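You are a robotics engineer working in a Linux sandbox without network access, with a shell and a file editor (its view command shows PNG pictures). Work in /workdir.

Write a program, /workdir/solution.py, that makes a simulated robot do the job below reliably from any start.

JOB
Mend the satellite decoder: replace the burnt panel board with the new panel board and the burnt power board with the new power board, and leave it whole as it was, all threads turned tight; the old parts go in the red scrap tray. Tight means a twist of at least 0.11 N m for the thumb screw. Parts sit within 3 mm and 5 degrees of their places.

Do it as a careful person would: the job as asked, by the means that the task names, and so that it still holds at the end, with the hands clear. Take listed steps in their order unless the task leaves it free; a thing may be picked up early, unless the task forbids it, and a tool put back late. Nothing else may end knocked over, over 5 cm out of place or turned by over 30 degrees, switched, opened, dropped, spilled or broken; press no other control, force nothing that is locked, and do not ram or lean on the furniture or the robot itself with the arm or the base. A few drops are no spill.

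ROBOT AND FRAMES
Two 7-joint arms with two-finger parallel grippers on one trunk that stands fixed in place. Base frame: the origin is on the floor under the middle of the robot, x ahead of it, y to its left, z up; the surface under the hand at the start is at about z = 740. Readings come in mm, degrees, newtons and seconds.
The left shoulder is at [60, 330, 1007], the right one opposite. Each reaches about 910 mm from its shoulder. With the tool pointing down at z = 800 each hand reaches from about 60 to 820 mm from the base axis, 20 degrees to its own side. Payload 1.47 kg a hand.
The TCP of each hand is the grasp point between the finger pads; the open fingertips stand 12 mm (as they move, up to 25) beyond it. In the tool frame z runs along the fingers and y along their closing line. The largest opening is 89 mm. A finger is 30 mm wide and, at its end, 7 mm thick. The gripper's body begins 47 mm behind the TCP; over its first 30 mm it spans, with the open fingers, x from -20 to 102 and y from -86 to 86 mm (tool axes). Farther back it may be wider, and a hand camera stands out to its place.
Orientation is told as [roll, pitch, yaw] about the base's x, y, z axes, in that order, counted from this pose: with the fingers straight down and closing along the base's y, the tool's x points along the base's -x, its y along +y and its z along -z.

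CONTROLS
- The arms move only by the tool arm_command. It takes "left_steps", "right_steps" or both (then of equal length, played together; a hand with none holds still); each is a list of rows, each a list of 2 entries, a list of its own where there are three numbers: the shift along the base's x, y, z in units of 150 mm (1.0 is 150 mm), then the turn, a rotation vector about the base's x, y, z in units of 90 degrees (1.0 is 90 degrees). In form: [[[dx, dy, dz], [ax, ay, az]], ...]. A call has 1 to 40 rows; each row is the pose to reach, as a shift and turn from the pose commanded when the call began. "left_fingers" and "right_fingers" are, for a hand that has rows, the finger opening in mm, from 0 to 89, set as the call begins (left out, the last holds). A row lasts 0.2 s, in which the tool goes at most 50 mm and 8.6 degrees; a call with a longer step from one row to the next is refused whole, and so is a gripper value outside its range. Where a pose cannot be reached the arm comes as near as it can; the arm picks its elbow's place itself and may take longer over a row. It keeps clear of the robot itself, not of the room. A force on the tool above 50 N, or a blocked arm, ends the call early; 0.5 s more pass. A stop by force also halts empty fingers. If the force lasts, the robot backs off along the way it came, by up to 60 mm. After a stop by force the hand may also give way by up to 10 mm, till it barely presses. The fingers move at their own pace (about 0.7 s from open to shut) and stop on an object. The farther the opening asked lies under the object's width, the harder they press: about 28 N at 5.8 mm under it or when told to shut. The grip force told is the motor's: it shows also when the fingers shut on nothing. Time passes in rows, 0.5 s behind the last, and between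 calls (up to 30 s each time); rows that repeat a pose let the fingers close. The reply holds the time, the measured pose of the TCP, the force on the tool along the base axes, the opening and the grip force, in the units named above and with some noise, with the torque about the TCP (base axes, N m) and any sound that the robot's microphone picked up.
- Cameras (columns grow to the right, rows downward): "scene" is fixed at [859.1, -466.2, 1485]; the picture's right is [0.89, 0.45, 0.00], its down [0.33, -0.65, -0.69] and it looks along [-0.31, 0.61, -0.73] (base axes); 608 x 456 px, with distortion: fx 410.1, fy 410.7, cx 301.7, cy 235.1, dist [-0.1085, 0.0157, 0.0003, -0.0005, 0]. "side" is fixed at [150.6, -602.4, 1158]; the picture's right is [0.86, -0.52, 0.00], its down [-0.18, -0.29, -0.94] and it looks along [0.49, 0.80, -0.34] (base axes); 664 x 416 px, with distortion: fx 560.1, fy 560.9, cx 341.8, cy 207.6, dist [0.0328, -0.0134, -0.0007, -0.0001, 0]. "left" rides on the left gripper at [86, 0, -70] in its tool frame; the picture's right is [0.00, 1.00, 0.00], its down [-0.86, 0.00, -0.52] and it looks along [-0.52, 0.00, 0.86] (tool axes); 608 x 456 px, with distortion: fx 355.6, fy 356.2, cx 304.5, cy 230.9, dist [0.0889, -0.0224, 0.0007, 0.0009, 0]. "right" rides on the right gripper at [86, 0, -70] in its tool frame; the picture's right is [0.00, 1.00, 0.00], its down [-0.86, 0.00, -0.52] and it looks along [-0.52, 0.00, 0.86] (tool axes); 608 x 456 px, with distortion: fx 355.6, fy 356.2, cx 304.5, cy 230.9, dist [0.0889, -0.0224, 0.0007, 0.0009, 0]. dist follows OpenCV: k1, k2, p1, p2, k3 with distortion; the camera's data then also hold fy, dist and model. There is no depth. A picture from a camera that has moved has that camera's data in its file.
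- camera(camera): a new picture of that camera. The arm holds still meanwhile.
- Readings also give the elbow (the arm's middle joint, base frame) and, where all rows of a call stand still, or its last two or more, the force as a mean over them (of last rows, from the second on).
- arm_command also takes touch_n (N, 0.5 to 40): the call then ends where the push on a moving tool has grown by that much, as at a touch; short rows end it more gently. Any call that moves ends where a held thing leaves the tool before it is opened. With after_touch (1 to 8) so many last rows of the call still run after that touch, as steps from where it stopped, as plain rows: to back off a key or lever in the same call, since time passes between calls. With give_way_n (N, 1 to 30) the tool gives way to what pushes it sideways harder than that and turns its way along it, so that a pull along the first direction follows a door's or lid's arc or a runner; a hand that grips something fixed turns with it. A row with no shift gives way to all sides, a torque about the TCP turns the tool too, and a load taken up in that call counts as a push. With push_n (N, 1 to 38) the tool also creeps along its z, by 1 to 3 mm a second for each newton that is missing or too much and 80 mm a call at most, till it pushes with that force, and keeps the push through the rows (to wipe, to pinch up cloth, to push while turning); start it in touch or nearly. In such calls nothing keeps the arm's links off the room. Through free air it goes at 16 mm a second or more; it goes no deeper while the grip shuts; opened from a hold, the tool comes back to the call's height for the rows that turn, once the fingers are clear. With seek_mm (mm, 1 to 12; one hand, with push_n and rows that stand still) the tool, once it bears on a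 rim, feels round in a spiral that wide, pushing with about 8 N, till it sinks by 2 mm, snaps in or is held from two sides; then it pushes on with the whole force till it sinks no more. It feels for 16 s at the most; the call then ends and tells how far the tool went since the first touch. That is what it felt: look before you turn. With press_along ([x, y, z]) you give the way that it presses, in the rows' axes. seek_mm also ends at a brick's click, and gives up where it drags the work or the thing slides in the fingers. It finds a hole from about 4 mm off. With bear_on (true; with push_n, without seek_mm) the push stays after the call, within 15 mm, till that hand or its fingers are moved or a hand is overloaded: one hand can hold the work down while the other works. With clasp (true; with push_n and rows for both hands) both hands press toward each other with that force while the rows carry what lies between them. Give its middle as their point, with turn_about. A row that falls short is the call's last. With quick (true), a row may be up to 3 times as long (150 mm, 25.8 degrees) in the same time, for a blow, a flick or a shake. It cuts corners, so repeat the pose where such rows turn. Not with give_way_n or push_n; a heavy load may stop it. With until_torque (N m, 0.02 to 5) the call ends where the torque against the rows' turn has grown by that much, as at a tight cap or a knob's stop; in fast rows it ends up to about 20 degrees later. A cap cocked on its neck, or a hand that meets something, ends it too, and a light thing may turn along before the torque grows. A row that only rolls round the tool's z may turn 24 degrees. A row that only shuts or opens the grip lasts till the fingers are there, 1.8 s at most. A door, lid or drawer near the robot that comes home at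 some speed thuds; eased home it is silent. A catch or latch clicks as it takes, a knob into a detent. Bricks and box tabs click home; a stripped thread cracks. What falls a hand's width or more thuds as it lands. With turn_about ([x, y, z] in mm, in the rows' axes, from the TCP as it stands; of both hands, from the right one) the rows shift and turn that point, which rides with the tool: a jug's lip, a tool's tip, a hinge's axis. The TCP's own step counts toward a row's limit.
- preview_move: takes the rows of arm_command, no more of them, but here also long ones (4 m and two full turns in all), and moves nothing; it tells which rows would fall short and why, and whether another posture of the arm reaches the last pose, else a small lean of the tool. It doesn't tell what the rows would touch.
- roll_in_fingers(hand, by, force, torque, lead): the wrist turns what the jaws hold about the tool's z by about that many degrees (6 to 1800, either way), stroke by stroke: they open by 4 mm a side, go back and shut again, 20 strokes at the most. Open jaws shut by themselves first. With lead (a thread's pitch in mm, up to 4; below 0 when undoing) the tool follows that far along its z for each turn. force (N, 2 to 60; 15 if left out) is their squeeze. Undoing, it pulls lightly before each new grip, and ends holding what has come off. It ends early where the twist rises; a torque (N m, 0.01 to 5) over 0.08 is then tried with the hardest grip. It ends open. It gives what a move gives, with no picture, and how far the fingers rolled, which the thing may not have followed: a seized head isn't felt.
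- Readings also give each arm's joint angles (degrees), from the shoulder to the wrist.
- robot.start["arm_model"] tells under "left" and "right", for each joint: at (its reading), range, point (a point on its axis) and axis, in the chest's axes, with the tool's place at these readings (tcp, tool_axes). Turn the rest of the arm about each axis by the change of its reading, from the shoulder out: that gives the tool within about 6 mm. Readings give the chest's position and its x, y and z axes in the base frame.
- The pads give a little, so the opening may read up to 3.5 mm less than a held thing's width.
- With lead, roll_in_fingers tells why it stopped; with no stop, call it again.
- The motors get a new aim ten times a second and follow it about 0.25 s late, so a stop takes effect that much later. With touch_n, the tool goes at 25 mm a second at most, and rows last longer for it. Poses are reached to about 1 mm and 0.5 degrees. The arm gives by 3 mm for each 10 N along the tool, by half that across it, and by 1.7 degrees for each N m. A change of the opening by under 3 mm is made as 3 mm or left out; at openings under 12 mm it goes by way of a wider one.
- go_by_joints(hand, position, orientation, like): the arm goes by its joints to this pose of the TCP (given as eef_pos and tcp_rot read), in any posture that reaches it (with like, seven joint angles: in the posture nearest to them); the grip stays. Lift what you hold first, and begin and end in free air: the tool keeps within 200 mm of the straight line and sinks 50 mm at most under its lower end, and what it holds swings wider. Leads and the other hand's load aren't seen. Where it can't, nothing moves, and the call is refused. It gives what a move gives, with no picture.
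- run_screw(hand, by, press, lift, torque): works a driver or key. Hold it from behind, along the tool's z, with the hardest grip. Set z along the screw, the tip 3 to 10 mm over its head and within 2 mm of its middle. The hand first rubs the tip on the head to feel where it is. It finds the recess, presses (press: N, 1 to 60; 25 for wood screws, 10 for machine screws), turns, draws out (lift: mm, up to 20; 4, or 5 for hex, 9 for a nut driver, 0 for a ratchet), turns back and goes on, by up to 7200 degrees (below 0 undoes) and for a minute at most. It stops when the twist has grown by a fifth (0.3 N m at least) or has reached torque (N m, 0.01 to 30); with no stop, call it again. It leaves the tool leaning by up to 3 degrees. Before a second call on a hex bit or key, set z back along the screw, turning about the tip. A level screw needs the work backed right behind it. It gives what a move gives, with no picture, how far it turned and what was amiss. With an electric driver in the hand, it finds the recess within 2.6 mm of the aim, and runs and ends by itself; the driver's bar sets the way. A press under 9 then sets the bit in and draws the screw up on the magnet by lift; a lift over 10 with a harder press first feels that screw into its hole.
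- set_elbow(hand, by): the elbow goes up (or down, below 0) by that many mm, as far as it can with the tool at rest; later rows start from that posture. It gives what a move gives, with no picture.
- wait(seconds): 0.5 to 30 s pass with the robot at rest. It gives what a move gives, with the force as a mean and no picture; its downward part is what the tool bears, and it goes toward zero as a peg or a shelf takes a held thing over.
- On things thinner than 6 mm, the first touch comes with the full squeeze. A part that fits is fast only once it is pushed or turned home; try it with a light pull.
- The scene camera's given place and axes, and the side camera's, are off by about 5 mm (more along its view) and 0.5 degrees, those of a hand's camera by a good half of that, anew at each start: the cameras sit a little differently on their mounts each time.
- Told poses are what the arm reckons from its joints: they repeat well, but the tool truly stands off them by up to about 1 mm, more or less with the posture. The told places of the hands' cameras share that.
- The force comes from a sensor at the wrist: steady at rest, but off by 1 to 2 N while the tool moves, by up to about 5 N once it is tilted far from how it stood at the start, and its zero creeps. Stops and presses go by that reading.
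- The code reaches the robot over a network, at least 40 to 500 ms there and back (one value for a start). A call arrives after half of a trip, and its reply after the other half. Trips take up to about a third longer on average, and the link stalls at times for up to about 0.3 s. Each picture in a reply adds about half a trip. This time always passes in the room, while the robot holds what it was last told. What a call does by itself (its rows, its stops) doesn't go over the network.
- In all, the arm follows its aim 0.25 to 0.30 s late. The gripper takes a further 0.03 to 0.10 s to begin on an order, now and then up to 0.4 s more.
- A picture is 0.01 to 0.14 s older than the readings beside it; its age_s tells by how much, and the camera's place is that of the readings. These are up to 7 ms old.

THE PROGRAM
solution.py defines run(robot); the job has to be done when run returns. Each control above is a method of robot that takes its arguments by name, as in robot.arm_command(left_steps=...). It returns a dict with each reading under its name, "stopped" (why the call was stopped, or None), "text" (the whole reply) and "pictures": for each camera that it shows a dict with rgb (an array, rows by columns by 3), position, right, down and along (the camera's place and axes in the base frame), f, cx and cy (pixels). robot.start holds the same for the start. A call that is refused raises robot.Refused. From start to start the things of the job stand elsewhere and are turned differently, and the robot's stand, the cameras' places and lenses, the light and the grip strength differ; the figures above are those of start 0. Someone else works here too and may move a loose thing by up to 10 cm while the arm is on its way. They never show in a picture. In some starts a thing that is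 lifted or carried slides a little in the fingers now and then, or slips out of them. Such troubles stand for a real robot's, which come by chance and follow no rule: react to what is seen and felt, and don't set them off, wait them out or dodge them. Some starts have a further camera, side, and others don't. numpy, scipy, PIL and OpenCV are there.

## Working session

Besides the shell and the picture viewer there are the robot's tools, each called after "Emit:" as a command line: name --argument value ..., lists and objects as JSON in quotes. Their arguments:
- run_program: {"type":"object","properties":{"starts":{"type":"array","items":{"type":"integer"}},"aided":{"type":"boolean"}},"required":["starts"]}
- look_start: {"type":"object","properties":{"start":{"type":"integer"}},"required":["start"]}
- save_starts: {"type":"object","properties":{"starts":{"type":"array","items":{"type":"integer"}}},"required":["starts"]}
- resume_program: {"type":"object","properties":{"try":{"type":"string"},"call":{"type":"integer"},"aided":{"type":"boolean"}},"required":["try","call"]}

Start 0 reads:
clock: 0.0
left_eef_pos: [363.4, 286.7, 1094.0]
left_tcp_rot: [0.0, 0.0, -0.1]
left_wrist_force: [0.0, 0.0, 0.0]
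left_wrist_torque: [0.0, 0.0, 0.0]
left_grip_width: 88.8
left_grasp_force: 0.0
left_joint angles: [47.5, -38.4, -26.3, 125.3, -16.0, 90.1, -153.8]
left_elbow: [-20.9, 452.8, 1266.0]
right_eef_pos: [450.2, -104.6, 1009.3]
right_tcp_rot: [0.0, 0.0, 0.0]
right_wrist_force: [0.0, 0.0, 0.0]
right_wrist_torque: [0.0, 0.0, 0.0]
right_grip_width: 88.8
right_grasp_force: 0.0
right_joint angles: [30.2, -5.0, -0.2, 115.5, 0.0, 69.5, -150.0]
right_elbow: [83.2, -317.1, 1303.0]
chest position: [0.2, 0.1, 1007.0]
chest axes: [[1.0, 0.0, 0.0], [0.0, 1.0, 0.0], [0.0, 0.0, 1.0]]
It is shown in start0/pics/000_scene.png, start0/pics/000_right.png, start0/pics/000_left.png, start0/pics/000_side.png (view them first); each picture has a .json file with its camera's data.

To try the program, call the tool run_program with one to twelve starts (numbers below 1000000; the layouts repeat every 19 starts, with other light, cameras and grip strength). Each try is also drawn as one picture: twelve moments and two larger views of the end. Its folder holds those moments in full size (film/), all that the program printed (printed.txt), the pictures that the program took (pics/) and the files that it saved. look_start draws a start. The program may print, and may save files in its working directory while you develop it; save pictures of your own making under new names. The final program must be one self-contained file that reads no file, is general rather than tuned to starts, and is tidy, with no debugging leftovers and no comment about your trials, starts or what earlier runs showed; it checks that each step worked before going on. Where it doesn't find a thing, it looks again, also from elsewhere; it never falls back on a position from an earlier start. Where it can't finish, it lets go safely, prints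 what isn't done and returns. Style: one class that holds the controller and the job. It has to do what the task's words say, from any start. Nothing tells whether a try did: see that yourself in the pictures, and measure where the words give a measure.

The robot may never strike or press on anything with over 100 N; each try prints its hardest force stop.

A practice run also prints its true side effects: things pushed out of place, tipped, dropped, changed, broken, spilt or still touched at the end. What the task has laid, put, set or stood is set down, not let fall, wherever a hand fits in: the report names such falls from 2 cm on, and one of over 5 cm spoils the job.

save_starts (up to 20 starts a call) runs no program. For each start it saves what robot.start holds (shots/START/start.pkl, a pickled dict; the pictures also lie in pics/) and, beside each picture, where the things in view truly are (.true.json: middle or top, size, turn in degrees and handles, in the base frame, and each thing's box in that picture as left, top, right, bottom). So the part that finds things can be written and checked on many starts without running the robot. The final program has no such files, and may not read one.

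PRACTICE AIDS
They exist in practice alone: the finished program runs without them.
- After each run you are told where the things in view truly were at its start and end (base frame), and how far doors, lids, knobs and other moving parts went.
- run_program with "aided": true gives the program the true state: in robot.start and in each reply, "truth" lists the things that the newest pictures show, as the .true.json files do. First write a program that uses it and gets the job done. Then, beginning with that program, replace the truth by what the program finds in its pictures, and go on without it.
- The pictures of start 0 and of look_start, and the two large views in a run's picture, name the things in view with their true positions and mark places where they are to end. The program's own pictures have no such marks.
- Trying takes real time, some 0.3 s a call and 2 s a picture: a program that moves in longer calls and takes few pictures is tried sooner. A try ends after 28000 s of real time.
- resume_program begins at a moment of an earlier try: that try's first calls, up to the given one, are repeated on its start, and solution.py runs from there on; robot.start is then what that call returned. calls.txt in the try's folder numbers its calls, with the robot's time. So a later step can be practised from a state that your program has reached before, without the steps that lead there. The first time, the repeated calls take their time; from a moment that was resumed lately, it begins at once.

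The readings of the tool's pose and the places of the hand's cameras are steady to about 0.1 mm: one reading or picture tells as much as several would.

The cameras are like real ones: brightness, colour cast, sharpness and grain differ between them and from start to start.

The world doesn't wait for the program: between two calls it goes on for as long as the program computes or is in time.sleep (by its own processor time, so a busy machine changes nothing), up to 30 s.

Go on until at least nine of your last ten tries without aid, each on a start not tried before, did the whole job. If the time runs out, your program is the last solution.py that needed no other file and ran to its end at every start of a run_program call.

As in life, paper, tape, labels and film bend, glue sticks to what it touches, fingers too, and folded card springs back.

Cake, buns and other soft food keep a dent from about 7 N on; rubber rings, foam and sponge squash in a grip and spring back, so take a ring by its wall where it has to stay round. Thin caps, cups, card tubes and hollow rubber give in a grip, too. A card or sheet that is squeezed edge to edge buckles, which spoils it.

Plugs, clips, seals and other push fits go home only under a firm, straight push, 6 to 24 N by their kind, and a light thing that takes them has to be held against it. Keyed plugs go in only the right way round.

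```bash
cd /workdir; ls -laR . | head -50; cat start0/pics/*.json; nproc; free -g; python3 -c "import cv2, scipy, numpy; print(cv2.__version__, scipy.__version__, numpy.__version__)"; python3 --version; pip list 2>/dev/null
```

```text
.:
total 16
drwxr-xr-x  4 agent agent 4096 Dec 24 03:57 .
drwxr-xr-x 22 root  root  4096 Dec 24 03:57 ..
drwxr-xr-x  2 agent agent 4096 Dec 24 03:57 pics
drwxr-xr-x  3 agent agent 4096 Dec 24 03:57 start0

./pics:
total 8
drwxr-xr-x 2 agent agent 4096 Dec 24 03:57 .
drwxr-xr-x 4 agent agent 4096 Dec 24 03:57 ..

./start0:
total 12
drwxr-xr-x 3 agent agent 4096 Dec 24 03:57 .
drwxr-xr-x 4 agent agent 4096 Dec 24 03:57 ..
drwxr-xr-x 2 agent agent 4096 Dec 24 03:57 pics

./start0/pics:
total 1444
drwxr-xr-x 2 agent agent   4096 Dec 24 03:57 .
drwxr-xr-x 3 agent agent   4096 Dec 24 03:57 ..
-rw-r--r-- 1 agent agent    272 Jan  1  1970 000_left.json
-rw-r--r-- 1 agent agent 364196 Jan  1  1970 000_left.png
-rw-r--r-- 1 agent agent    272 Jan  1  1970 000_right.json
-rw-r--r-- 1 agent agent 321172 Jan  1  1970 000_right.png
-rw-r--r-- 1 agent agent    274 Jan  1  1970 000_scene.json
-rw-r--r-- 1 agent agent 426566 Jan  1  1970 000_scene.png
-rw-r--r-- 1 agent agent    276 Jan  1  1970 000_side.json
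-rw-r--r-- 1 agent agent 335526 Jan  1  1970 000_side.png
{"position": [276.7, 287.0, 1163.5], "right": [0.0008, 1.0, -0.0007], "down": [0.8564, -0.0003, 0.5162], "along": [0.5162, -0.001, -0.8564], "f": 355.6, "cx": 304.5, "cy": 230.9, "fy": 356.2, "dist": [0.0889, -0.0224, 0.0007, 0.0009, 0], "model": "radial", "age_s": 0.021}{"position": [364.6, -104.9, 1079.6], "right": [-0.0012, 1.0, -0.0012], "down": [0.8566, 0.0017, 0.516], "along": [0.516, -0.0004, -0.8566], "f": 355.6, "cx": 304.5, "cy": 230.9, "fy": 356.2, "dist": [0.0889, -0.0224, 0.0007, 0.0009, 0], "model": "radial", "age_s": 0.038}{"position": [859.1, -466.2, 1485.0], "right": [0.8936, 0.4488, 0.0], "down": [0.3257, -0.6485, -0.688], "along": [-0.3088, 0.6148, -0.7257], "f": 410.1, "cx": 301.7, "cy": 235.1, "fy": 410.7, "dist": [-0.1085, 0.0157, 0.0003, -0.0005, 0], "model": "radial", "age_s": 0.049}{"position": [150.6, -602.4, 1158.0], "right": [0.8558, -0.5174, 0.0], "down": [-0.1774, -0.2934, -0.9394], "along": [0.486, 0.8039, -0.3429], "f": 560.1, "cx": 341.8, "cy": 207.6, "fy": 560.9, "dist": [0.0328, -0.0134, -0.0007, -0.0001, 0], "model": "radial", "age_s": 0.019}2
               total        used        free      shared  buff/cache   available
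Mem:               3           0           3           0           0           3
Swap:              0           0           0
4.12.0 1.16.1 2.3.5
Python 3.13.15
```

View /workdir/start0/pics/000_scene.png

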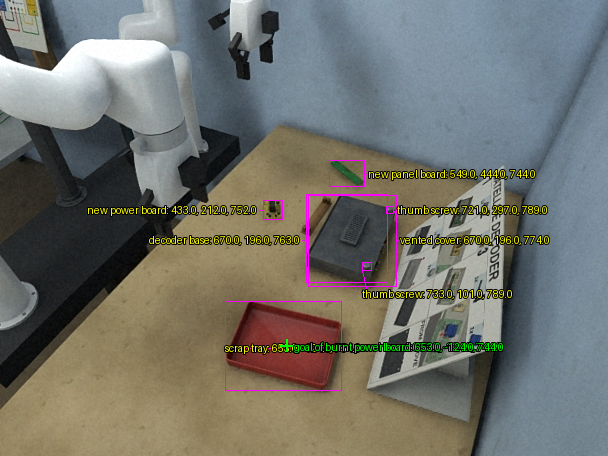

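View /workdir/start0/pics/000_right.png

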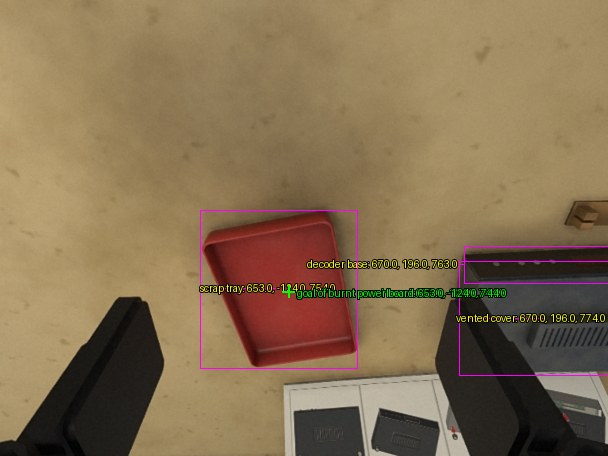

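View /workdir/start0/pics/000_left.png

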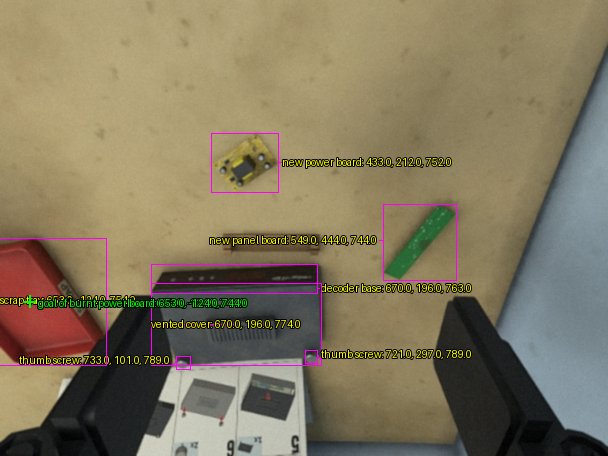

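View /workdir/start0/pics/000_side.png

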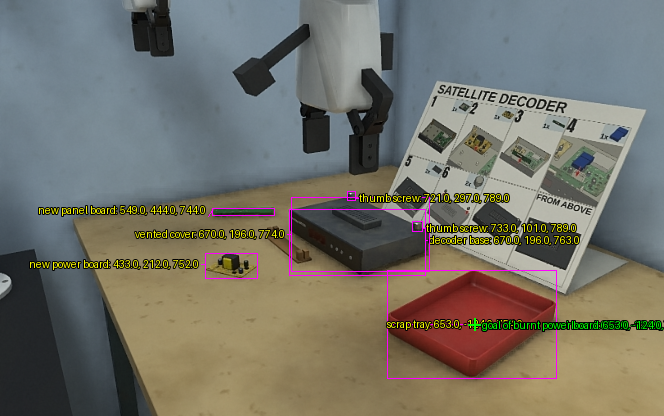

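Emit:
save_starts --starts '[0,1,2,3,4,5,6,7,8,9,10,11,12,13,14,15,16,17,18]'

```text
shots/0: start.pkl, pics/000_scene.true.json, pics/000_right.true.json, pics/000_left.true.json, pics/000_side.true.json
shots/1: start.pkl, pics/000_scene.true.json, pics/000_right.true.json, pics/000_left.true.json, pics/000_side.true.json
shots/2: start.pkl, pics/000_scene.true.json, pics/000_right.true.json, pics/000_left.true.json, pics/000_side.true.json
shots/3: start.pkl, pics/000_scene.true.json, pics/000_right.true.json, pics/000_left.true.json, pics/000_side.true.json
shots/4: start.pkl, pics/000_scene.true.json, pics/000_right.true.json, pics/000_left.true.json, pics/000_side.true.json
shots/5: start.pkl, pics/000_scene.true.json, pics/000_right.true.json, pics/000_left.true.json, pics/000_side.true.json
shots/6: start.pkl, pics/000_scene.true.json, pics/000_right.true.json, pics/000_left.true.json, pics/000_side.true.json
shots/7: start.pkl, pics/000_scene.true.json, pics/000_right.true.json, pics/000_left.true.json, pics/000_side.true.json
shots/8: start.pkl, pics/000_scene.true.json, pics/000_right.true.json, pics/000_left.true.json, pics/000_side.true.json
shots/9: start.pkl, pics/000_scene.true.json, pics/000_right.true.json, pics/000_left.true.json, pics/000_side.true.json
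shots/10: start.pkl, pics/000_scene.true.json, pics/000_right.true.json, pics/000_left.true.json, pics/000_side.true.json
shots/11: start.pkl, pics/000_scene.true.json, pics/000_right.true.json, pics/000_left.true.json, pics/000_side.true.json
shots/12: start.pkl, pics/000_scene.true.json, pics/000_right.true.json, pics/000_left.true.json, pics/000_side.true.json
shots/13: start.pkl, pics/000_scene.true.json, pics/000_right.true.json, pics/000_left.true.json, pics/000_side.true.json
shots/14: start.pkl, pics/000_scene.true.json, pics/000_right.true.json, pics/000_left.true.json, pics/000_side.true.json
shots/15: start.pkl, pics/000_scene.true.json, pics/000_right.true.json, pics/000_left.true.json, pics/000_side.true.json
shots/16: start.pkl, pics/000_scene.true.json, pics/000_right.true.json, pics/000_left.true.json, pics/000_side.true.json
shots/17: start.pkl, pics/000_scene.true.json, pics/000_right.true.json, pics/000_left.true.json, pics/000_side.true.json
shots/18: start.pkl, pics/000_scene.true.json, pics/000_right.true.json, pics/000_left.true.json, pics/000_side.true.json
```

```bash
cd /workdir; ls shots/0 shots/0/pics; cat shots/0/pics/000_scene.true.json; echo; python3 -c "
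import pickle
d=pickle.load(open('shots/0/start.pkl','rb'))
for k,v in d.items():
    if k=='pictures':
        for c,p in v.items(): print(c,{a:(b if a!='rgb' else b.shape) for a,b in p.items()})
    else: print(k,v)
"
```

```text
shots/0:
pics
start.pkl

shots/0/pics:
000_left.json
000_left.png
000_left.true.json
000_right.json
000_right.png
000_right.true.json
000_scene.json
000_scene.png
000_scene.true.json
000_side.json
000_side.png
000_side.true.json
{"time_s": 0.0, "things": [{"name": "decoder base", "centre": [670.0, 196.0, 763.0], "size": [228.0, 155.0, 47.0], "yaw": -86.0, "tilt": 0, "foot_top_z": [740.0, 787.0], "box": [306, 194, 387, 282]}, {"name": "new power board", "centre": [433.0, 212.0, 752.0], "size": [70.0, 45.0, 24.0], "yaw": 124.0, "tilt": 0, "foot_top_z": [740.0, 764.0], "box": [263, 200, 282, 219]}, {"name": "new panel board", "centre": [549.0, 444.0, 744.0], "size": [125.0, 9.0, 28.0], "yaw": 152.0, "tilt": 90, "foot_top_z": [740.0, 749.0], "box": [329, 160, 364, 186]}, {"name": "vented cover", "centre": [670.0, 196.0, 774.0], "size": [228.0, 144.0, 49.0], "yaw": -86.0, "tilt": 0, "foot_top_z": [750.0, 799.0], "box": [308, 195, 396, 286]}, {"name": "thumb screw", "centre": [721.0, 297.0, 789.0], "size": [16.0, 16.0, 23.0], "yaw": -86.0, "tilt": 0, "foot_top_z": [778.0, 801.0], "box": [386, 206, 393, 213]}, {"name": "thumb screw", "centre": [733.0, 101.0, 789.0], "size": [16.0, 16.0, 23.0], "yaw": -86.0, "tilt": 0, "foot_top_z": [778.0, 801.0], "box": [362, 262, 371, 270]}, {"name": "red scrap tray", "top": [653.0, -124.0, 744.0], "size": [188.0, 128.0], "yaw": -168.0}, {"name": "scrap tray", "centre": [653.0, -124.0, 754.0], "size": [200.0, 140.0, 28.0], "yaw": -168.0, "tilt": 0, "foot_top_z": [740.0, 768.0], "box": [225, 301, 341, 390]}]}
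stopped None
text clock: 0.0
left_eef_pos: [363.4, 286.7, 1094.0]
left_tcp_rot: [0.0, 0.0, -0.1]
left_wrist_force: [0.0, 0.0, 0.0]
left_wrist_torque: [0.0, 0.0, 0.0]
left_grip_width: 88.8
left_grasp_force: 0.0
left_joint angles: [47.5, -38.4, -26.3, 125.3, -16.0, 90.1, -153.8]
left_elbow: [-20.9, 452.8, 1266.0]
right_eef_pos: [450.2, -104.6, 1009.3]
right_tcp_rot: [0.0, 0.0, 0.0]
right_wrist_force: [0.0, 0.0, 0.0]
right_wrist_torque: [0.0, 0.0, 0.0]
right_grip_width: 88.8
right_grasp_force: 0.0
right_joint angles: [30.2, -5.0, -0.2, 115.5, 0.0, 69.5, -150.0]
right_elbow: [83.2, -317.1, 1303.0]
chest position: [0.2, 0.1, 1007.0]
chest axes: [[1.0, 0.0, 0.0], [0.0, 1.0, 0.0], [0.0, 0.0, 1.0]]
clock 0.0
left_eef_pos [363.4, 286.7, 1094.0]
left_tcp_rot [0.0, 0.0, -0.1]
left_wrist_force [0.0, 0.0, 0.0]
left_wrist_torque [0.0, 0.0, 0.0]
left_grip_width 88.8
left_grasp_force 0.0
left_joint angles [47.5, -38.4, -26.3, 125.3, -16.0, 90.1, -153.8]
left_elbow [-20.9, 452.8, 1266.0]
right_eef_pos [450.2, -104.6, 1009.3]
right_tcp_rot [0.0, 0.0, 0.0]
right_wrist_force [0.0, 0.0, 0.0]
right_wrist_torque [0.0, 0.0, 0.0]
right_grip_width 88.8
right_grasp_force 0.0
right_joint angles [30.2, -5.0, -0.2, 115.5, 0.0, 69.5, -150.0]
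right_elbow [83.2, -317.1, 1303.0]
chest position [0.2, 0.1, 1007.0]
chest axes [[1.0, 0.0, 0.0], [0.0, 1.0, 0.0], [0.0, 0.0, 1.0]]
scene {'position': array([ 859.1, -466.2, 1485. ]), 'right': array([0.8936, 0.4488, 0.    ]), 'down': array([ 0.3257, -0.6485, -0.688 ]), 'along': array([-0.3088,  0.6148, -0.7257]), 'f': 410.1, 'cx': 301.7, 'cy': 235.1, 'fy': 410.7, 'dist': array([-0.1085,  0.0157,  0.0003, -0.0005,  0.    ]), 'model': 'radial', 'age_s': 0.049, 'rgb': (456, 608, 3)}
right {'position': array([ 364.6, -104.9, 1079.6]), 'right': array([-0.0012,  1.    , -0.0012]), 'down': array([0.8566, 0.0017, 0.516 ]), 'along': array([ 5.160e-01, -4.000e-04, -8.566e-01]), 'f': 355.6, 'cx': 304.5, 'cy': 230.9, 'fy': 356.2, 'dist': array([ 0.0889, -0.0224,  0.0007,  0.0009,  0.    ]), 'model': 'radial', 'age_s': 0.038, 'rgb': (456, 608, 3)}
left {'position': array([ 276.7,  287. , 1163.5]), 'right': array([ 8.e-04,  1.e+00, -7.e-04]), 'down': array([ 8.564e-01, -3.000e-04,  5.162e-01]), 'along': array([ 0.5162, -0.001 , -0.8564]), 'f': 355.6, 'cx': 304.5, 'cy': 230.9, 'fy': 356.2, 'dist': array([ 0.0889, -0.0224,  0.0007,  0.0009,  0.    ]), 'model': 'radial', 'age_s': 0.021, 'rgb': (456, 608, 3)}
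side {'position': array([ 150.6, -602.4, 1158. ]), 'right': array([ 0.8558, -0.5174,  0.    ]), 'down': array([-0.1774, -0.2934, -0.9394]), 'along': array([ 0.486 ,  0.8039, -0.3429]), 'f': 560.1, 'cx': 341.8, 'cy': 207.6, 'fy': 560.9, 'dist': array([ 0.0328, -0.0134, -0.0007, -0.0001,  0.    ]), 'model': 'radial', 'age_s': 0.019, 'rgb': (416, 664, 3)}
arm_model {'left': {'at': [47.48, -38.4, -26.31, 125.34, -16.0, 90.11, -153.79], 'range': [[-175.0, 175.0], [-116.0, 118.0], [-175.0, 175.0], [-3.0, 181.0], [-175.0, 175.0], [-95.0, 178.0], [-175.0, 175.0]], 'point': [[60.0, 330.0, 0.0], [60.0, 330.0, 0.0], [-63.0, 464.2, 229.6], [-20.9, 452.7, 258.8], [295.5, 320.2, 333.7], [295.5, 320.2, 333.7], [363.6, 286.6, 236.7]], 'axis': [[0.0, 0.0, -1.0], [0.7371, 0.6758, 0.0], [0.4198, -0.4579, -0.7836], [0.4261, 0.8618, -0.2753], [-0.8966, 0.4429, -0.0011], [0.4429, 0.8966, 0.0003], [0.0006, -0.0006, 1.0]], 'slides': [False, False, False, False, False, False, False], 'tcp': [363.5, 286.7, 86.9], 'tool_axes': [[-1.0, 0.0014, 0.0006], [0.0014, 1.0, 0.0006], [-0.0006, 0.0006, -1.0]]}, 'right': {'at': [30.17, -4.96, -0.18, 115.49, 0.01, 69.51, -150.05], 'range': [[-175.0, 175.0], [-116.0, 118.0], [-175.0, 175.0], [-3.0, 181.0], [-175.0, 175.0], [-95.0, 178.0], [-175.0, 175.0]], 'point': [[60.0, -330.0, 0.0], [60.0, -330.0, 0.0], [38.1, -342.7, 291.9], [83.4, -316.6, 296.4], [384.7, -142.6, 248.9], [384.7, -142.6, 248.9], [450.5, -104.6, 151.9]], 'axis': [[0.0, 0.0, 1.0], [-0.5026, 0.8645, 0.0], [-0.0748, -0.0435, 0.9963], [-0.4999, 0.8661, 0.0003], [0.8111, 0.4683, -0.3506], [-0.4999, 0.8661, 0.0004], [-0.0007, 0.0, -1.0]], 'slides': [False, False, False, False, False, False, False], 'tcp': [450.4, -104.6, 2.1], 'tool_axes': [[-1.0, -0.0007, 0.0007], [-0.0007, 1.0, 0.0], [-0.0007, 0.0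, -1.0]]}}
```

```bash
cd /workdir; cat > list_truth.py <<'E'
import json,glob,pickle,sys
for s in range(19):
    d=pickle.load(open(f'shots/{s}/start.pkl','rb'))
    seen={}
    for f in glob.glob(f'shots/{s}/pics/*.true.json'):
        for t in json.load(open(f))['things']:
            t.pop('box',None)
            seen[(t['name'],str(t.get('centre')))]=t
    print('==',s,d['left_eef_pos'],d['right_eef_pos'],d['chest position'],{c:p['rgb'].shape for c,p in d['pictures'].items()},d['pictures']['left']['f'],d['pictures']['scene']['position'])
    for k in sorted(seen):
        t=seen[k]
        if t['name']=='red scrap tray': continue
        print('   ',t['name'],t.get('centre'),t['size'],t['yaw'],t.get('tilt'),t.get('foot_top_z'),{a:b for a,b in t.items() if a not in('name','centre','size','yaw','tilt','foot_top_z')})
E
python3 list_truth.py
```

```text
== 0 [363.4, 286.7, 1094.0] [450.2, -104.6, 1009.3] [0.2, 0.1, 1007.0] {'scene': (456, 608, 3), 'right': (456, 608, 3), 'left': (456, 608, 3), 'side': (416, 664, 3)} 355.6 [ 859.1 -466.2 1485. ]
    decoder base [670.0, 196.0, 763.0] [228.0, 155.0, 47.0] -86.0 0 [740.0, 787.0] {}
    new panel board [549.0, 444.0, 744.0] [125.0, 9.0, 28.0] 152.0 90 [740.0, 749.0] {}
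    new power board [433.0, 212.0, 752.0] [70.0, 45.0, 24.0] 124.0 0 [740.0, 764.0] {}
    scrap tray [653.0, -124.0, 754.0] [200.0, 140.0, 28.0] -168.0 0 [740.0, 768.0] {}
    thumb screw [721.0, 297.0, 789.0] [16.0, 16.0, 23.0] -86.0 0 [778.0, 801.0] {}
    thumb screw [733.0, 101.0, 789.0] [16.0, 16.0, 23.0] -86.0 0 [778.0, 801.0] {}
    vented cover [670.0, 196.0, 774.0] [228.0, 144.0, 49.0] -86.0 0 [750.0, 799.0] {}
== 1 [360.0, 154.4, 1089.7] [375.4, -110.5, 1087.6] [0.0, -0.0, 1007.0] {'scene': (456, 608, 3), 'right': (456, 608, 3), 'left': (456, 608, 3), 'side': (416, 664, 3)} 355.6 [ 206.9 -613.1 1549.1]
    decoder base [468.0, 36.0, 763.0] [228.0, 155.0, 47.0] -84.0 0 [740.0, 787.0] {}
    new panel board [628.0, 250.0, 744.0] [125.0, 9.0, 28.0] -86.0 90 [740.0, 749.0] {}
    new power board [624.0, 410.0, 752.0] [70.0, 45.0, 24.0] -3.0 0 [740.0, 764.0] {}
    thumb screw [514.0, 139.0, 789.0] [16.0, 16.0, 23.0] -84.0 0 [778.0, 801.0] {}
    thumb screw [535.0, -56.0, 789.0] [16.0, 16.0, 23.0] -84.0 0 [778.0, 801.0] {}
    vented cover [468.0, 36.0, 774.0] [228.0, 144.0, 49.0] -84.0 0 [750.0, 799.0] {}
== 2 [421.2, 191.8, 1009.7] [375.4, -111.4, 1083.9] [-0.2, -0.1, 1007.1] {'scene': (456, 608, 3), 'right': (456, 608, 3), 'left': (456, 608, 3), 'side': (416, 664, 3)} 355.6 [ 331.5 -557.7 1601.4]
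    decoder base [513.0, 69.0, 763.0] [228.0, 155.0, 47.0] -108.0 0 [740.0, 787.0] {}
    new panel board [699.0, 138.0, 744.0] [125.0, 9.0, 28.0] -148.0 90 [740.0, 749.0] {}
    new power board [703.0, 297.0, 752.0] [70.0, 45.0, 24.0] -31.0 0 [740.0, 764.0] {}
    thumb screw [537.0, -42.0, 789.0] [16.0, 16.0, 23.0] -108.0 0 [778.0, 801.0] {}
    thumb screw [598.0, 144.0, 789.0] [16.0, 16.0, 23.0] -108.0 0 [778.0, 801.0] {}
    vented cover [513.0, 68.0, 774.0] [228.0, 144.0, 49.0] -108.0 0 [750.0, 799.0] {}
== 3 [452.7, 97.3, 1039.2] [471.4, -260.4, 997.1] [-0.0, 0.2, 1007.0] {'scene': (456, 608, 3), 'right': (456, 608, 3), 'left': (456, 608, 3), 'side': (416, 664, 3)} 355.6 [ 757.2 -773.3 1487.3]
    decoder base [556.0, -96.0, 763.0] [228.0, 155.0, 47.0] -20.0 0 [740.0, 787.0] {}
    decoder leaflet [842.0, 68.0, 873.0] [420.0, 193.0, 265.0] -89.0 0 [740.0, 1005.0] {}
    new panel board [554.0, 94.0, 744.0] [125.0, 9.0, 28.0] -135.0 90 [740.0, 749.0] {}
    new power board [669.0, 104.0, 752.0] [70.0, 45.0, 24.0] -152.0 0 [740.0, 764.0] {}
    scrap tray [700.0, -360.0, 754.0] [200.0, 140.0, 28.0] -90.0 0 [740.0, 768.0] {}
    thumb screw [484.0, -9.0, 789.0] [16.0, 16.0, 23.0] -20.0 0 [778.0, 801.0] {}
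    thumb screw [668.0, -75.0, 789.0] [16.0, 16.0, 23.0] -20.0 0 [778.0, 801.0] {}
    vented cover [557.0, -96.0, 774.0] [228.0, 144.0, 49.0] -20.0 0 [750.0, 799.0] {}
== 4 [410.7, 212.8, 1022.1] [423.6, -186.3, 1025.6] [-0.0, 0.0, 1007.2] {'scene': (456, 608, 3), 'right': (456, 608, 3), 'left': (456, 608, 3), 'side': (416, 664, 3)} 355.6 [ 826.3  480.2 1660.2]
    decoder base [546.0, 47.0, 763.0] [228.0, 155.0, 47.0] -111.0 0 [740.0, 787.0] {}
    new panel board [647.0, 348.0, 744.0] [125.0, 9.0, 28.0] 20.0 90 [740.0, 749.0] {}
    new power board [423.0, 366.0, 752.0] [70.0, 45.0, 24.0] -24.0 0 [740.0, 764.0] {}
    scrap tray [700.0, -210.0, 754.0] [200.0, 140.0, 28.0] -90.0 0 [740.0, 768.0] {}
    thumb screw [565.0, -65.0, 789.0] [16.0, 16.0, 23.0] -111.0 0 [778.0, 801.0] {}
    thumb screw [635.0, 118.0, 789.0] [16.0, 16.0, 23.0] -111.0 0 [778.0, 801.0] {}
    vented cover [547.0, 46.0, 774.0] [228.0, 144.0, 49.0] -111.0 0 [750.0, 799.0] {}
== 5 [418.0, 199.6, 1083.9] [383.5, -78.8, 1061.4] [0.2, 0.1, 1007.2] {'scene': (456, 608, 3), 'right': (456, 608, 3), 'left': (456, 608, 3), 'side': (416, 664, 3)} 355.6 [ 272.6 -536.1 1583.5]
    decoder base [567.0, 70.0, 763.0] [228.0, 155.0, 47.0] -141.0 0 [740.0, 787.0] {}
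    new panel board [636.0, 350.0, 744.0] [125.0, 9.0, 28.0] 27.0 90 [740.0, 749.0] {}
    new power board [337.0, 192.0, 752.0] [70.0, 45.0, 24.0] -149.0 0 [740.0, 764.0] {}
    thumb screw [528.0, -36.0, 789.0] [16.0, 16.0, 23.0] -141.0 0 [778.0, 801.0] {}
    thumb screw [680.0, 88.0, 789.0] [16.0, 16.0, 23.0] -141.0 0 [778.0, 801.0] {}
    vented cover [568.0, 70.0, 774.0] [228.0, 144.0, 49.0] -141.0 0 [750.0, 799.0] {}
== 6 [364.3, 143.7, 1082.0] [431.5, -168.1, 1009.7] [-0.1, 0.0, 1007.2] {'scene': (456, 608, 3), 'right': (456, 608, 3), 'left': (456, 608, 3), 'side': (416, 664, 3)} 355.6 [ 284.  -569.5 1515.4]
    decoder base [638.0, -5.0, 763.0] [228.0, 155.0, 47.0] -77.0 0 [740.0, 787.0] {}
    new panel board [613.0, 257.0, 744.0] [125.0, 9.0, 28.0] 57.0 90 [740.0, 749.0] {}
    new power board [419.0, 126.0, 752.0] [70.0, 45.0, 24.0] 32.0 0 [740.0, 764.0] {}
    scrap tray [650.0, -260.0, 754.0] [200.0, 140.0, 28.0] -90.0 0 [740.0, 768.0] {}
    thumb screw [671.0, 104.0, 789.0] [16.0, 16.0, 23.0] -77.0 0 [778.0, 801.0] {}
    thumb screw [716.0, -87.0, 789.0] [16.0, 16.0, 23.0] -77.0 0 [778.0, 801.0] {}
    vented cover [638.0, -5.0, 774.0] [228.0, 144.0, 49.0] -77.0 0 [750.0, 799.0] {}
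== 7 [405.1, 223.0, 1094.6] [380.0, -95.4, 1073.8] [-0.0, 0.1, 1006.9] {'scene': (456, 608, 3), 'right': (456, 608, 3), 'left': (456, 608, 3), 'side': (416, 664, 3)} 355.6 [ 179.2 -788.2 1388.1]
    decoder base [576.0, 83.0, 763.0] [228.0, 155.0, 47.0] -94.0 0 [740.0, 787.0] {}
    new panel board [313.0, 256.0, 744.0] [125.0, 9.0, 28.0] -28.0 90 [740.0, 749.0] {}
    new power board [662.0, 350.0, 752.0] [70.0, 45.0, 24.0] -29.0 0 [740.0, 764.0] {}
    thumb screw [627.0, -19.0, 789.0] [16.0, 16.0, 23.0] -94.0 0 [778.0, 801.0] {}
    thumb screw [640.0, 177.0, 789.0] [16.0, 16.0, 23.0] -94.0 0 [778.0, 801.0] {}
    vented cover [577.0, 83.0, 774.0] [228.0, 144.0, 49.0] -94.0 0 [750.0, 799.0] {}
== 8 [396.1, 238.9, 1062.0] [492.1, -101.4, 1035.6] [0.1, -0.1, 1007.1] {'scene': (456, 608, 3), 'right': (456, 608, 3), 'left': (456, 608, 3), 'side': (416, 664, 3)} 355.6 [ 284.9  575.9 1648. ]
    decoder base [621.0, 140.0, 763.0] [228.0, 155.0, 47.0] -124.0 0 [740.0, 787.0] {}
    new panel board [679.0, 433.0, 744.0] [125.0, 9.0, 28.0] 68.0 90 [740.0, 749.0] {}
    new power board [423.0, 183.0, 752.0] [70.0, 45.0, 24.0] 113.0 0 [740.0, 764.0] {}
    scrap tray [650.0, -210.0, 754.0] [200.0, 140.0, 28.0] -90.0 0 [740.0, 768.0] {}
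    thumb screw [615.0, 27.0, 789.0] [16.0, 16.0, 23.0] -124.0 0 [778.0, 801.0] {}
    thumb screw [724.0, 190.0, 789.0] [16.0, 16.0, 23.0] -124.0 0 [778.0, 801.0] {}
    vented cover [622.0, 140.0, 774.0] [228.0, 144.0, 49.0] -124.0 0 [750.0, 799.0] {}
== 9 [434.2, 160.6, 1046.8] [433.7, -159.8, 1006.8] [0.1, 0.1, 1006.9] {'scene': (456, 608, 3), 'right': (456, 608, 3), 'left': (456, 608, 3), 'side': (416, 664, 3)} 355.6 [ 877.5 -827.6 1847.3]
    decoder base [515.0, -5.0, 763.0] [228.0, 155.0, 47.0] -76.0 0 [740.0, 787.0] {}
    new panel board [444.0, 244.0, 745.0] [125.0, 9.0, 28.0] -25.0 90 [740.0, 750.0] {}
    new power board [507.0, 449.0, 752.0] [70.0, 45.0, 24.0] 38.0 0 [740.0, 764.0] {}
    scrap tray [650.0, -310.0, 754.0] [200.0, 140.0, 28.0] -90.0 0 [740.0, 768.0] {}
    thumb screw [547.0, 103.0, 789.0] [16.0, 16.0, 23.0] -76.0 0 [778.0, 801.0] {}
    thumb screw [594.0, -87.0, 789.0] [16.0, 16.0, 23.0] -76.0 0 [778.0, 801.0] {}
    vented cover [515.0, -5.0, 774.0] [228.0, 144.0, 49.0] -76.0 0 [750.0, 799.0] {}
== 10 [427.1, 177.4, 1075.3] [373.2, -118.6, 1087.8] [0.0, -0.1, 1007.2] {'scene': (456, 608, 3), 'right': (456, 608, 3), 'left': (456, 608, 3), 'side': (416, 664, 3)} 355.6 [ 136.5 -644.3 1485.9]
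    decoder base [604.0, 33.0, 763.0] [228.0, 155.0, 47.0] -49.0 0 [740.0, 787.0] {}
    new panel board [419.0, 274.0, 744.0] [125.0, 9.0, 28.0] 156.0 90 [740.0, 749.0] {}
    new power board [450.0, 481.0, 752.0] [70.0, 45.0, 24.0] 42.0 0 [740.0, 764.0] {}
    thumb screw [583.0, 144.0, 789.0] [16.0, 16.0, 23.0] -49.0 0 [778.0, 801.0] {}
    thumb screw [711.0, -4.0, 789.0] [16.0, 16.0, 23.0] -49.0 0 [778.0, 801.0] {}
    vented cover [604.0, 33.0, 774.0] [228.0, 144.0, 49.0] -49.0 0 [750.0, 799.0] {}
== 11 [399.3, 234.7, 1034.8] [446.4, -121.4, 1011.0] [-0.1, -0.0, 1007.0] {'scene': (456, 608, 3), 'right': (456, 608, 3), 'left': (456, 608, 3), 'side': (416, 664, 3)} 355.6 [ -10.6 -869.4 1572.5]
    decoder base [567.0, 87.0, 763.0] [228.0, 155.0, 47.0] -63.0 0 [740.0, 787.0] {}
    new panel board [627.0, 281.0, 744.0] [125.0, 9.0, 28.0] 9.0 90 [740.0, 749.0] {}
    new power board [471.0, 303.0, 752.0] [70.0, 45.0, 24.0] 156.0 0 [740.0, 764.0] {}
    scrap tray [700.0, -210.0, 754.0] [200.0, 140.0, 28.0] -90.0 0 [740.0, 768.0] {}
    thumb screw [574.0, 200.0, 789.0] [16.0, 16.0, 23.0] -63.0 0 [778.0, 801.0] {}
    thumb screw [662.0, 26.0, 789.0] [16.0, 16.0, 23.0] -63.0 0 [778.0, 801.0] {}
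    vented cover [567.0, 87.0, 774.0] [228.0, 144.0, 49.0] -63.0 0 [750.0, 799.0] {}
== 12 [387.9, 252.4, 1094.4] [382.6, -83.5, 1088.1] [0.1, 0.1, 1007.1] {'scene': (456, 608, 3), 'right': (456, 608, 3), 'left': (456, 608, 3), 'side': (416, 664, 3)} 355.6 [ 384.3 -386.2 1692.8]
    decoder base [656.0, 67.0, 763.0] [228.0, 155.0, 47.0] -81.0 0 [740.0, 787.0] {}
    new panel board [630.0, 520.0, 744.0] [125.0, 9.0, 28.0] 80.0 90 [740.0, 749.0] {}
    new power board [724.0, 311.0, 752.0] [70.0, 45.0, 24.0] -109.0 0 [740.0, 764.0] {}
    thumb screw [698.0, 173.0, 789.0] [16.0, 16.0, 23.0] -81.0 0 [778.0, 801.0] {}
    thumb screw [728.0, -21.0, 789.0] [16.0, 16.0, 23.0] -81.0 0 [778.0, 801.0] {}
    vented cover [657.0, 67.0, 774.0] [228.0, 144.0, 49.0] -81.0 0 [750.0, 799.0] {}
== 13 [413.1, 208.4, 1073.1] [492.5, -116.8, 996.3] [0.0, -0.1, 1007.0] {'scene': (456, 608, 3), 'right': (456, 608, 3), 'left': (456, 608, 3), 'side': (416, 664, 3)} 355.6 [ 783.2  371.3 1805.2]
    decoder base [563.0, 55.0, 763.0] [228.0, 155.0, 47.0] -135.0 0 [740.0, 787.0] {}
    new panel board [591.0, 509.0, 744.0] [125.0, 9.0, 28.0] -121.0 90 [740.0, 749.0] {}
    new power board [641.0, 292.0, 752.0] [70.0, 45.0, 24.0] -7.0 0 [740.0, 764.0] {}
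    scrap tray [650.0, -210.0, 754.0] [200.0, 140.0, 28.0] -90.0 0 [740.0, 768.0] {}
    thumb screw [535.0, -56.0, 789.0] [16.0, 16.0, 23.0] -135.0 0 [778.0, 801.0] {}
    thumb screw [673.0, 84.0, 789.0] [16.0, 16.0, 23.0] -135.0 0 [778.0, 801.0] {}
    vented cover [563.0, 54.0, 774.0] [228.0, 144.0, 49.0] -135.0 0 [750.0, 799.0] {}
== 14 [410.7, 214.1, 1021.9] [443.0, -134.6, 1002.5] [0.0, 0.0, 1007.0] {'scene': (456, 608, 3), 'right': (456, 608, 3), 'left': (456, 608, 3), 'side': (416, 664, 3)} 355.6 [ 483.6 -771.8 1440.7]
    decoder base [575.0, 34.0, 763.0] [228.0, 155.0, 47.0] -76.0 0 [740.0, 787.0] {}
    new panel board [366.0, 250.0, 744.0] [125.0, 9.0, 28.0] 64.0 90 [740.0, 749.0] {}
    new power board [506.0, 463.0, 752.0] [70.0, 45.0, 24.0] 149.0 0 [740.0, 764.0] {}
    scrap tray [650.0, -260.0, 754.0] [200.0, 140.0, 28.0] -90.0 0 [740.0, 768.0] {}
    thumb screw [607.0, 143.0, 789.0] [16.0, 16.0, 23.0] -76.0 0 [778.0, 801.0] {}
    thumb screw [655.0, -47.0, 789.0] [16.0, 16.0, 23.0] -76.0 0 [778.0, 801.0] {}
    vented cover [576.0, 34.0, 774.0] [228.0, 144.0, 49.0] -76.0 0 [750.0, 799.0] {}
== 15 [361.1, 152.9, 1087.6] [439.7, -144.0, 1060.2] [-0.0, 0.2, 1007.2] {'scene': (456, 608, 3), 'right': (456, 608, 3), 'left': (456, 608, 3), 'side': (416, 664, 3)} 355.6 [ 813.2  430.7 1634.7]
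    decoder base [588.0, 8.0, 763.0] [228.0, 155.0, 47.0] -85.0 0 [740.0, 787.0] {}
    new panel board [493.0, 323.0, 748.0] [125.0, 9.0, 28.0] -170.0 90 [744.0, 753.0] {}
    new power board [644.0, 185.0, 752.0] [70.0, 45.0, 24.0] 11.0 0 [740.0, 764.0] {}
    scrap tray [650.0, -260.0, 754.0] [200.0, 140.0, 28.0] -90.0 0 [740.0, 768.0] {}
    thumb screw [638.0, 111.0, 789.0] [16.0, 16.0, 23.0] -85.0 0 [778.0, 801.0] {}
    thumb screw [654.0, -85.0, 789.0] [16.0, 16.0, 23.0] -85.0 0 [778.0, 801.0] {}
    vented cover [589.0, 9.0, 774.0] [228.0, 144.0, 49.0] -85.0 0 [750.0, 799.0] {}
== 16 [423.6, 187.6, 1032.3] [432.6, -165.0, 1007.5] [0.1, 0.0, 1006.8] {'scene': (456, 608, 3), 'right': (456, 608, 3), 'left': (456, 608, 3), 'side': (416, 664, 3)} 355.6 [ 333.   482.8 1642. ]
    decoder base [627.0, 30.0, 763.0] [228.0, 155.0, 47.0] -75.0 0 [740.0, 787.0] {}
    new panel board [604.0, 240.0, 744.0] [125.0, 9.0, 28.0] 137.0 90 [740.0, 749.0] {}
    new power board [650.0, 356.0, 752.0] [70.0, 45.0, 24.0] 173.0 0 [740.0, 764.0] {}
    scrap tray [650.0, -260.0, 754.0] [200.0, 140.0, 28.0] -90.0 0 [740.0, 768.0] {}
    thumb screw [657.0, 139.0, 789.0] [16.0, 16.0, 23.0] -75.0 0 [778.0, 801.0] {}
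    thumb screw [709.0, -50.0, 789.0] [16.0, 16.0, 23.0] -75.0 0 [778.0, 801.0] {}
    vented cover [628.0, 30.0, 774.0] [228.0, 144.0, 49.0] -75.0 0 [750.0, 799.0] {}
== 17 [431.3, 165.9, 1023.7] [393.4, -243.7, 1053.5] [-0.1, 0.1, 1007.1] {'scene': (456, 608, 3), 'right': (456, 608, 3), 'left': (456, 608, 3), 'side': (416, 664, 3)} 355.6 [ 208.4 -180.8 1808.5]
    decoder base [629.0, -36.0, 763.0] [228.0, 155.0, 47.0] -53.0 0 [740.0, 787.0] {}
    new panel board [450.0, 311.0, 744.0] [125.0, 9.0, 28.0] -37.0 90 [740.0, 749.0] {}
    new power board [715.0, 181.0, 752.0] [70.0, 45.0, 24.0] -44.0 0 [740.0, 764.0] {}
    thumb screw [617.0, 77.0, 789.0] [16.0, 16.0, 23.0] -53.0 0 [778.0, 801.0] {}
    thumb screw [734.0, -81.0, 789.0] [16.0, 16.0, 23.0] -53.0 0 [778.0, 801.0] {}
    vented cover [630.0, -36.0, 774.0] [228.0, 144.0, 49.0] -53.0 0 [750.0, 799.0] {}
== 18 [449.6, 110.0, 1020.1] [424.6, -185.3, 1041.7] [0.1, -0.0, 1007.2] {'scene': (456, 608, 3), 'right': (456, 608, 3), 'left': (456, 608, 3), 'side': (416, 664, 3)} 355.6 [ 971.5  326.3 1690.9]
    decoder base [581.0, -36.0, 763.0] [228.0, 155.0, 47.0] -39.0 0 [740.0, 787.0] {}
    new panel board [500.0, 295.0, 744.0] [125.0, 9.0, 28.0] 134.0 90 [740.0, 749.0] {}
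    new power board [688.0, 138.0, 752.0] [70.0, 45.0, 24.0] -179.0 0 [740.0, 764.0] {}
    thumb screw [541.0, 70.0, 789.0] [16.0, 16.0, 23.0] -39.0 0 [778.0, 801.0] {}
    thumb screw [693.0, -53.0, 789.0] [16.0, 16.0, 23.0] -39.0 0 [778.0, 801.0] {}
    vented cover [581.0, -36.0, 774.0] [228.0, 144.0, 49.0] -39.0 0 [750.0, 799.0] {}
```

```bash
cd /workdir; mkdir -p v; python3 -c "
import cv2,numpy as np
ims=[cv2.resize(cv2.imread(f'shots/{s}/pics/000_scene.png'),(480,360)) for s in range(19)]
ims.append(ims[0]*0)
for i,m in enumerate(ims): cv2.putText(m,str(i),(5,25),0,0.8,(0,255,255),2)
cv2.imwrite('v/scenes.png',np.vstack([np.hstack(ims[i*4:i*4+4]) for i in range(5)]))
a=cv2.imread('shots/0/pics/000_side.png')
cv2.imwrite('v/side0.png',cv2.resize(a[60:330,190:660],None,fx=3.5,fy=3.5,interpolation=cv2.INTER_CUBIC))
"
```

```text
(no output)
```

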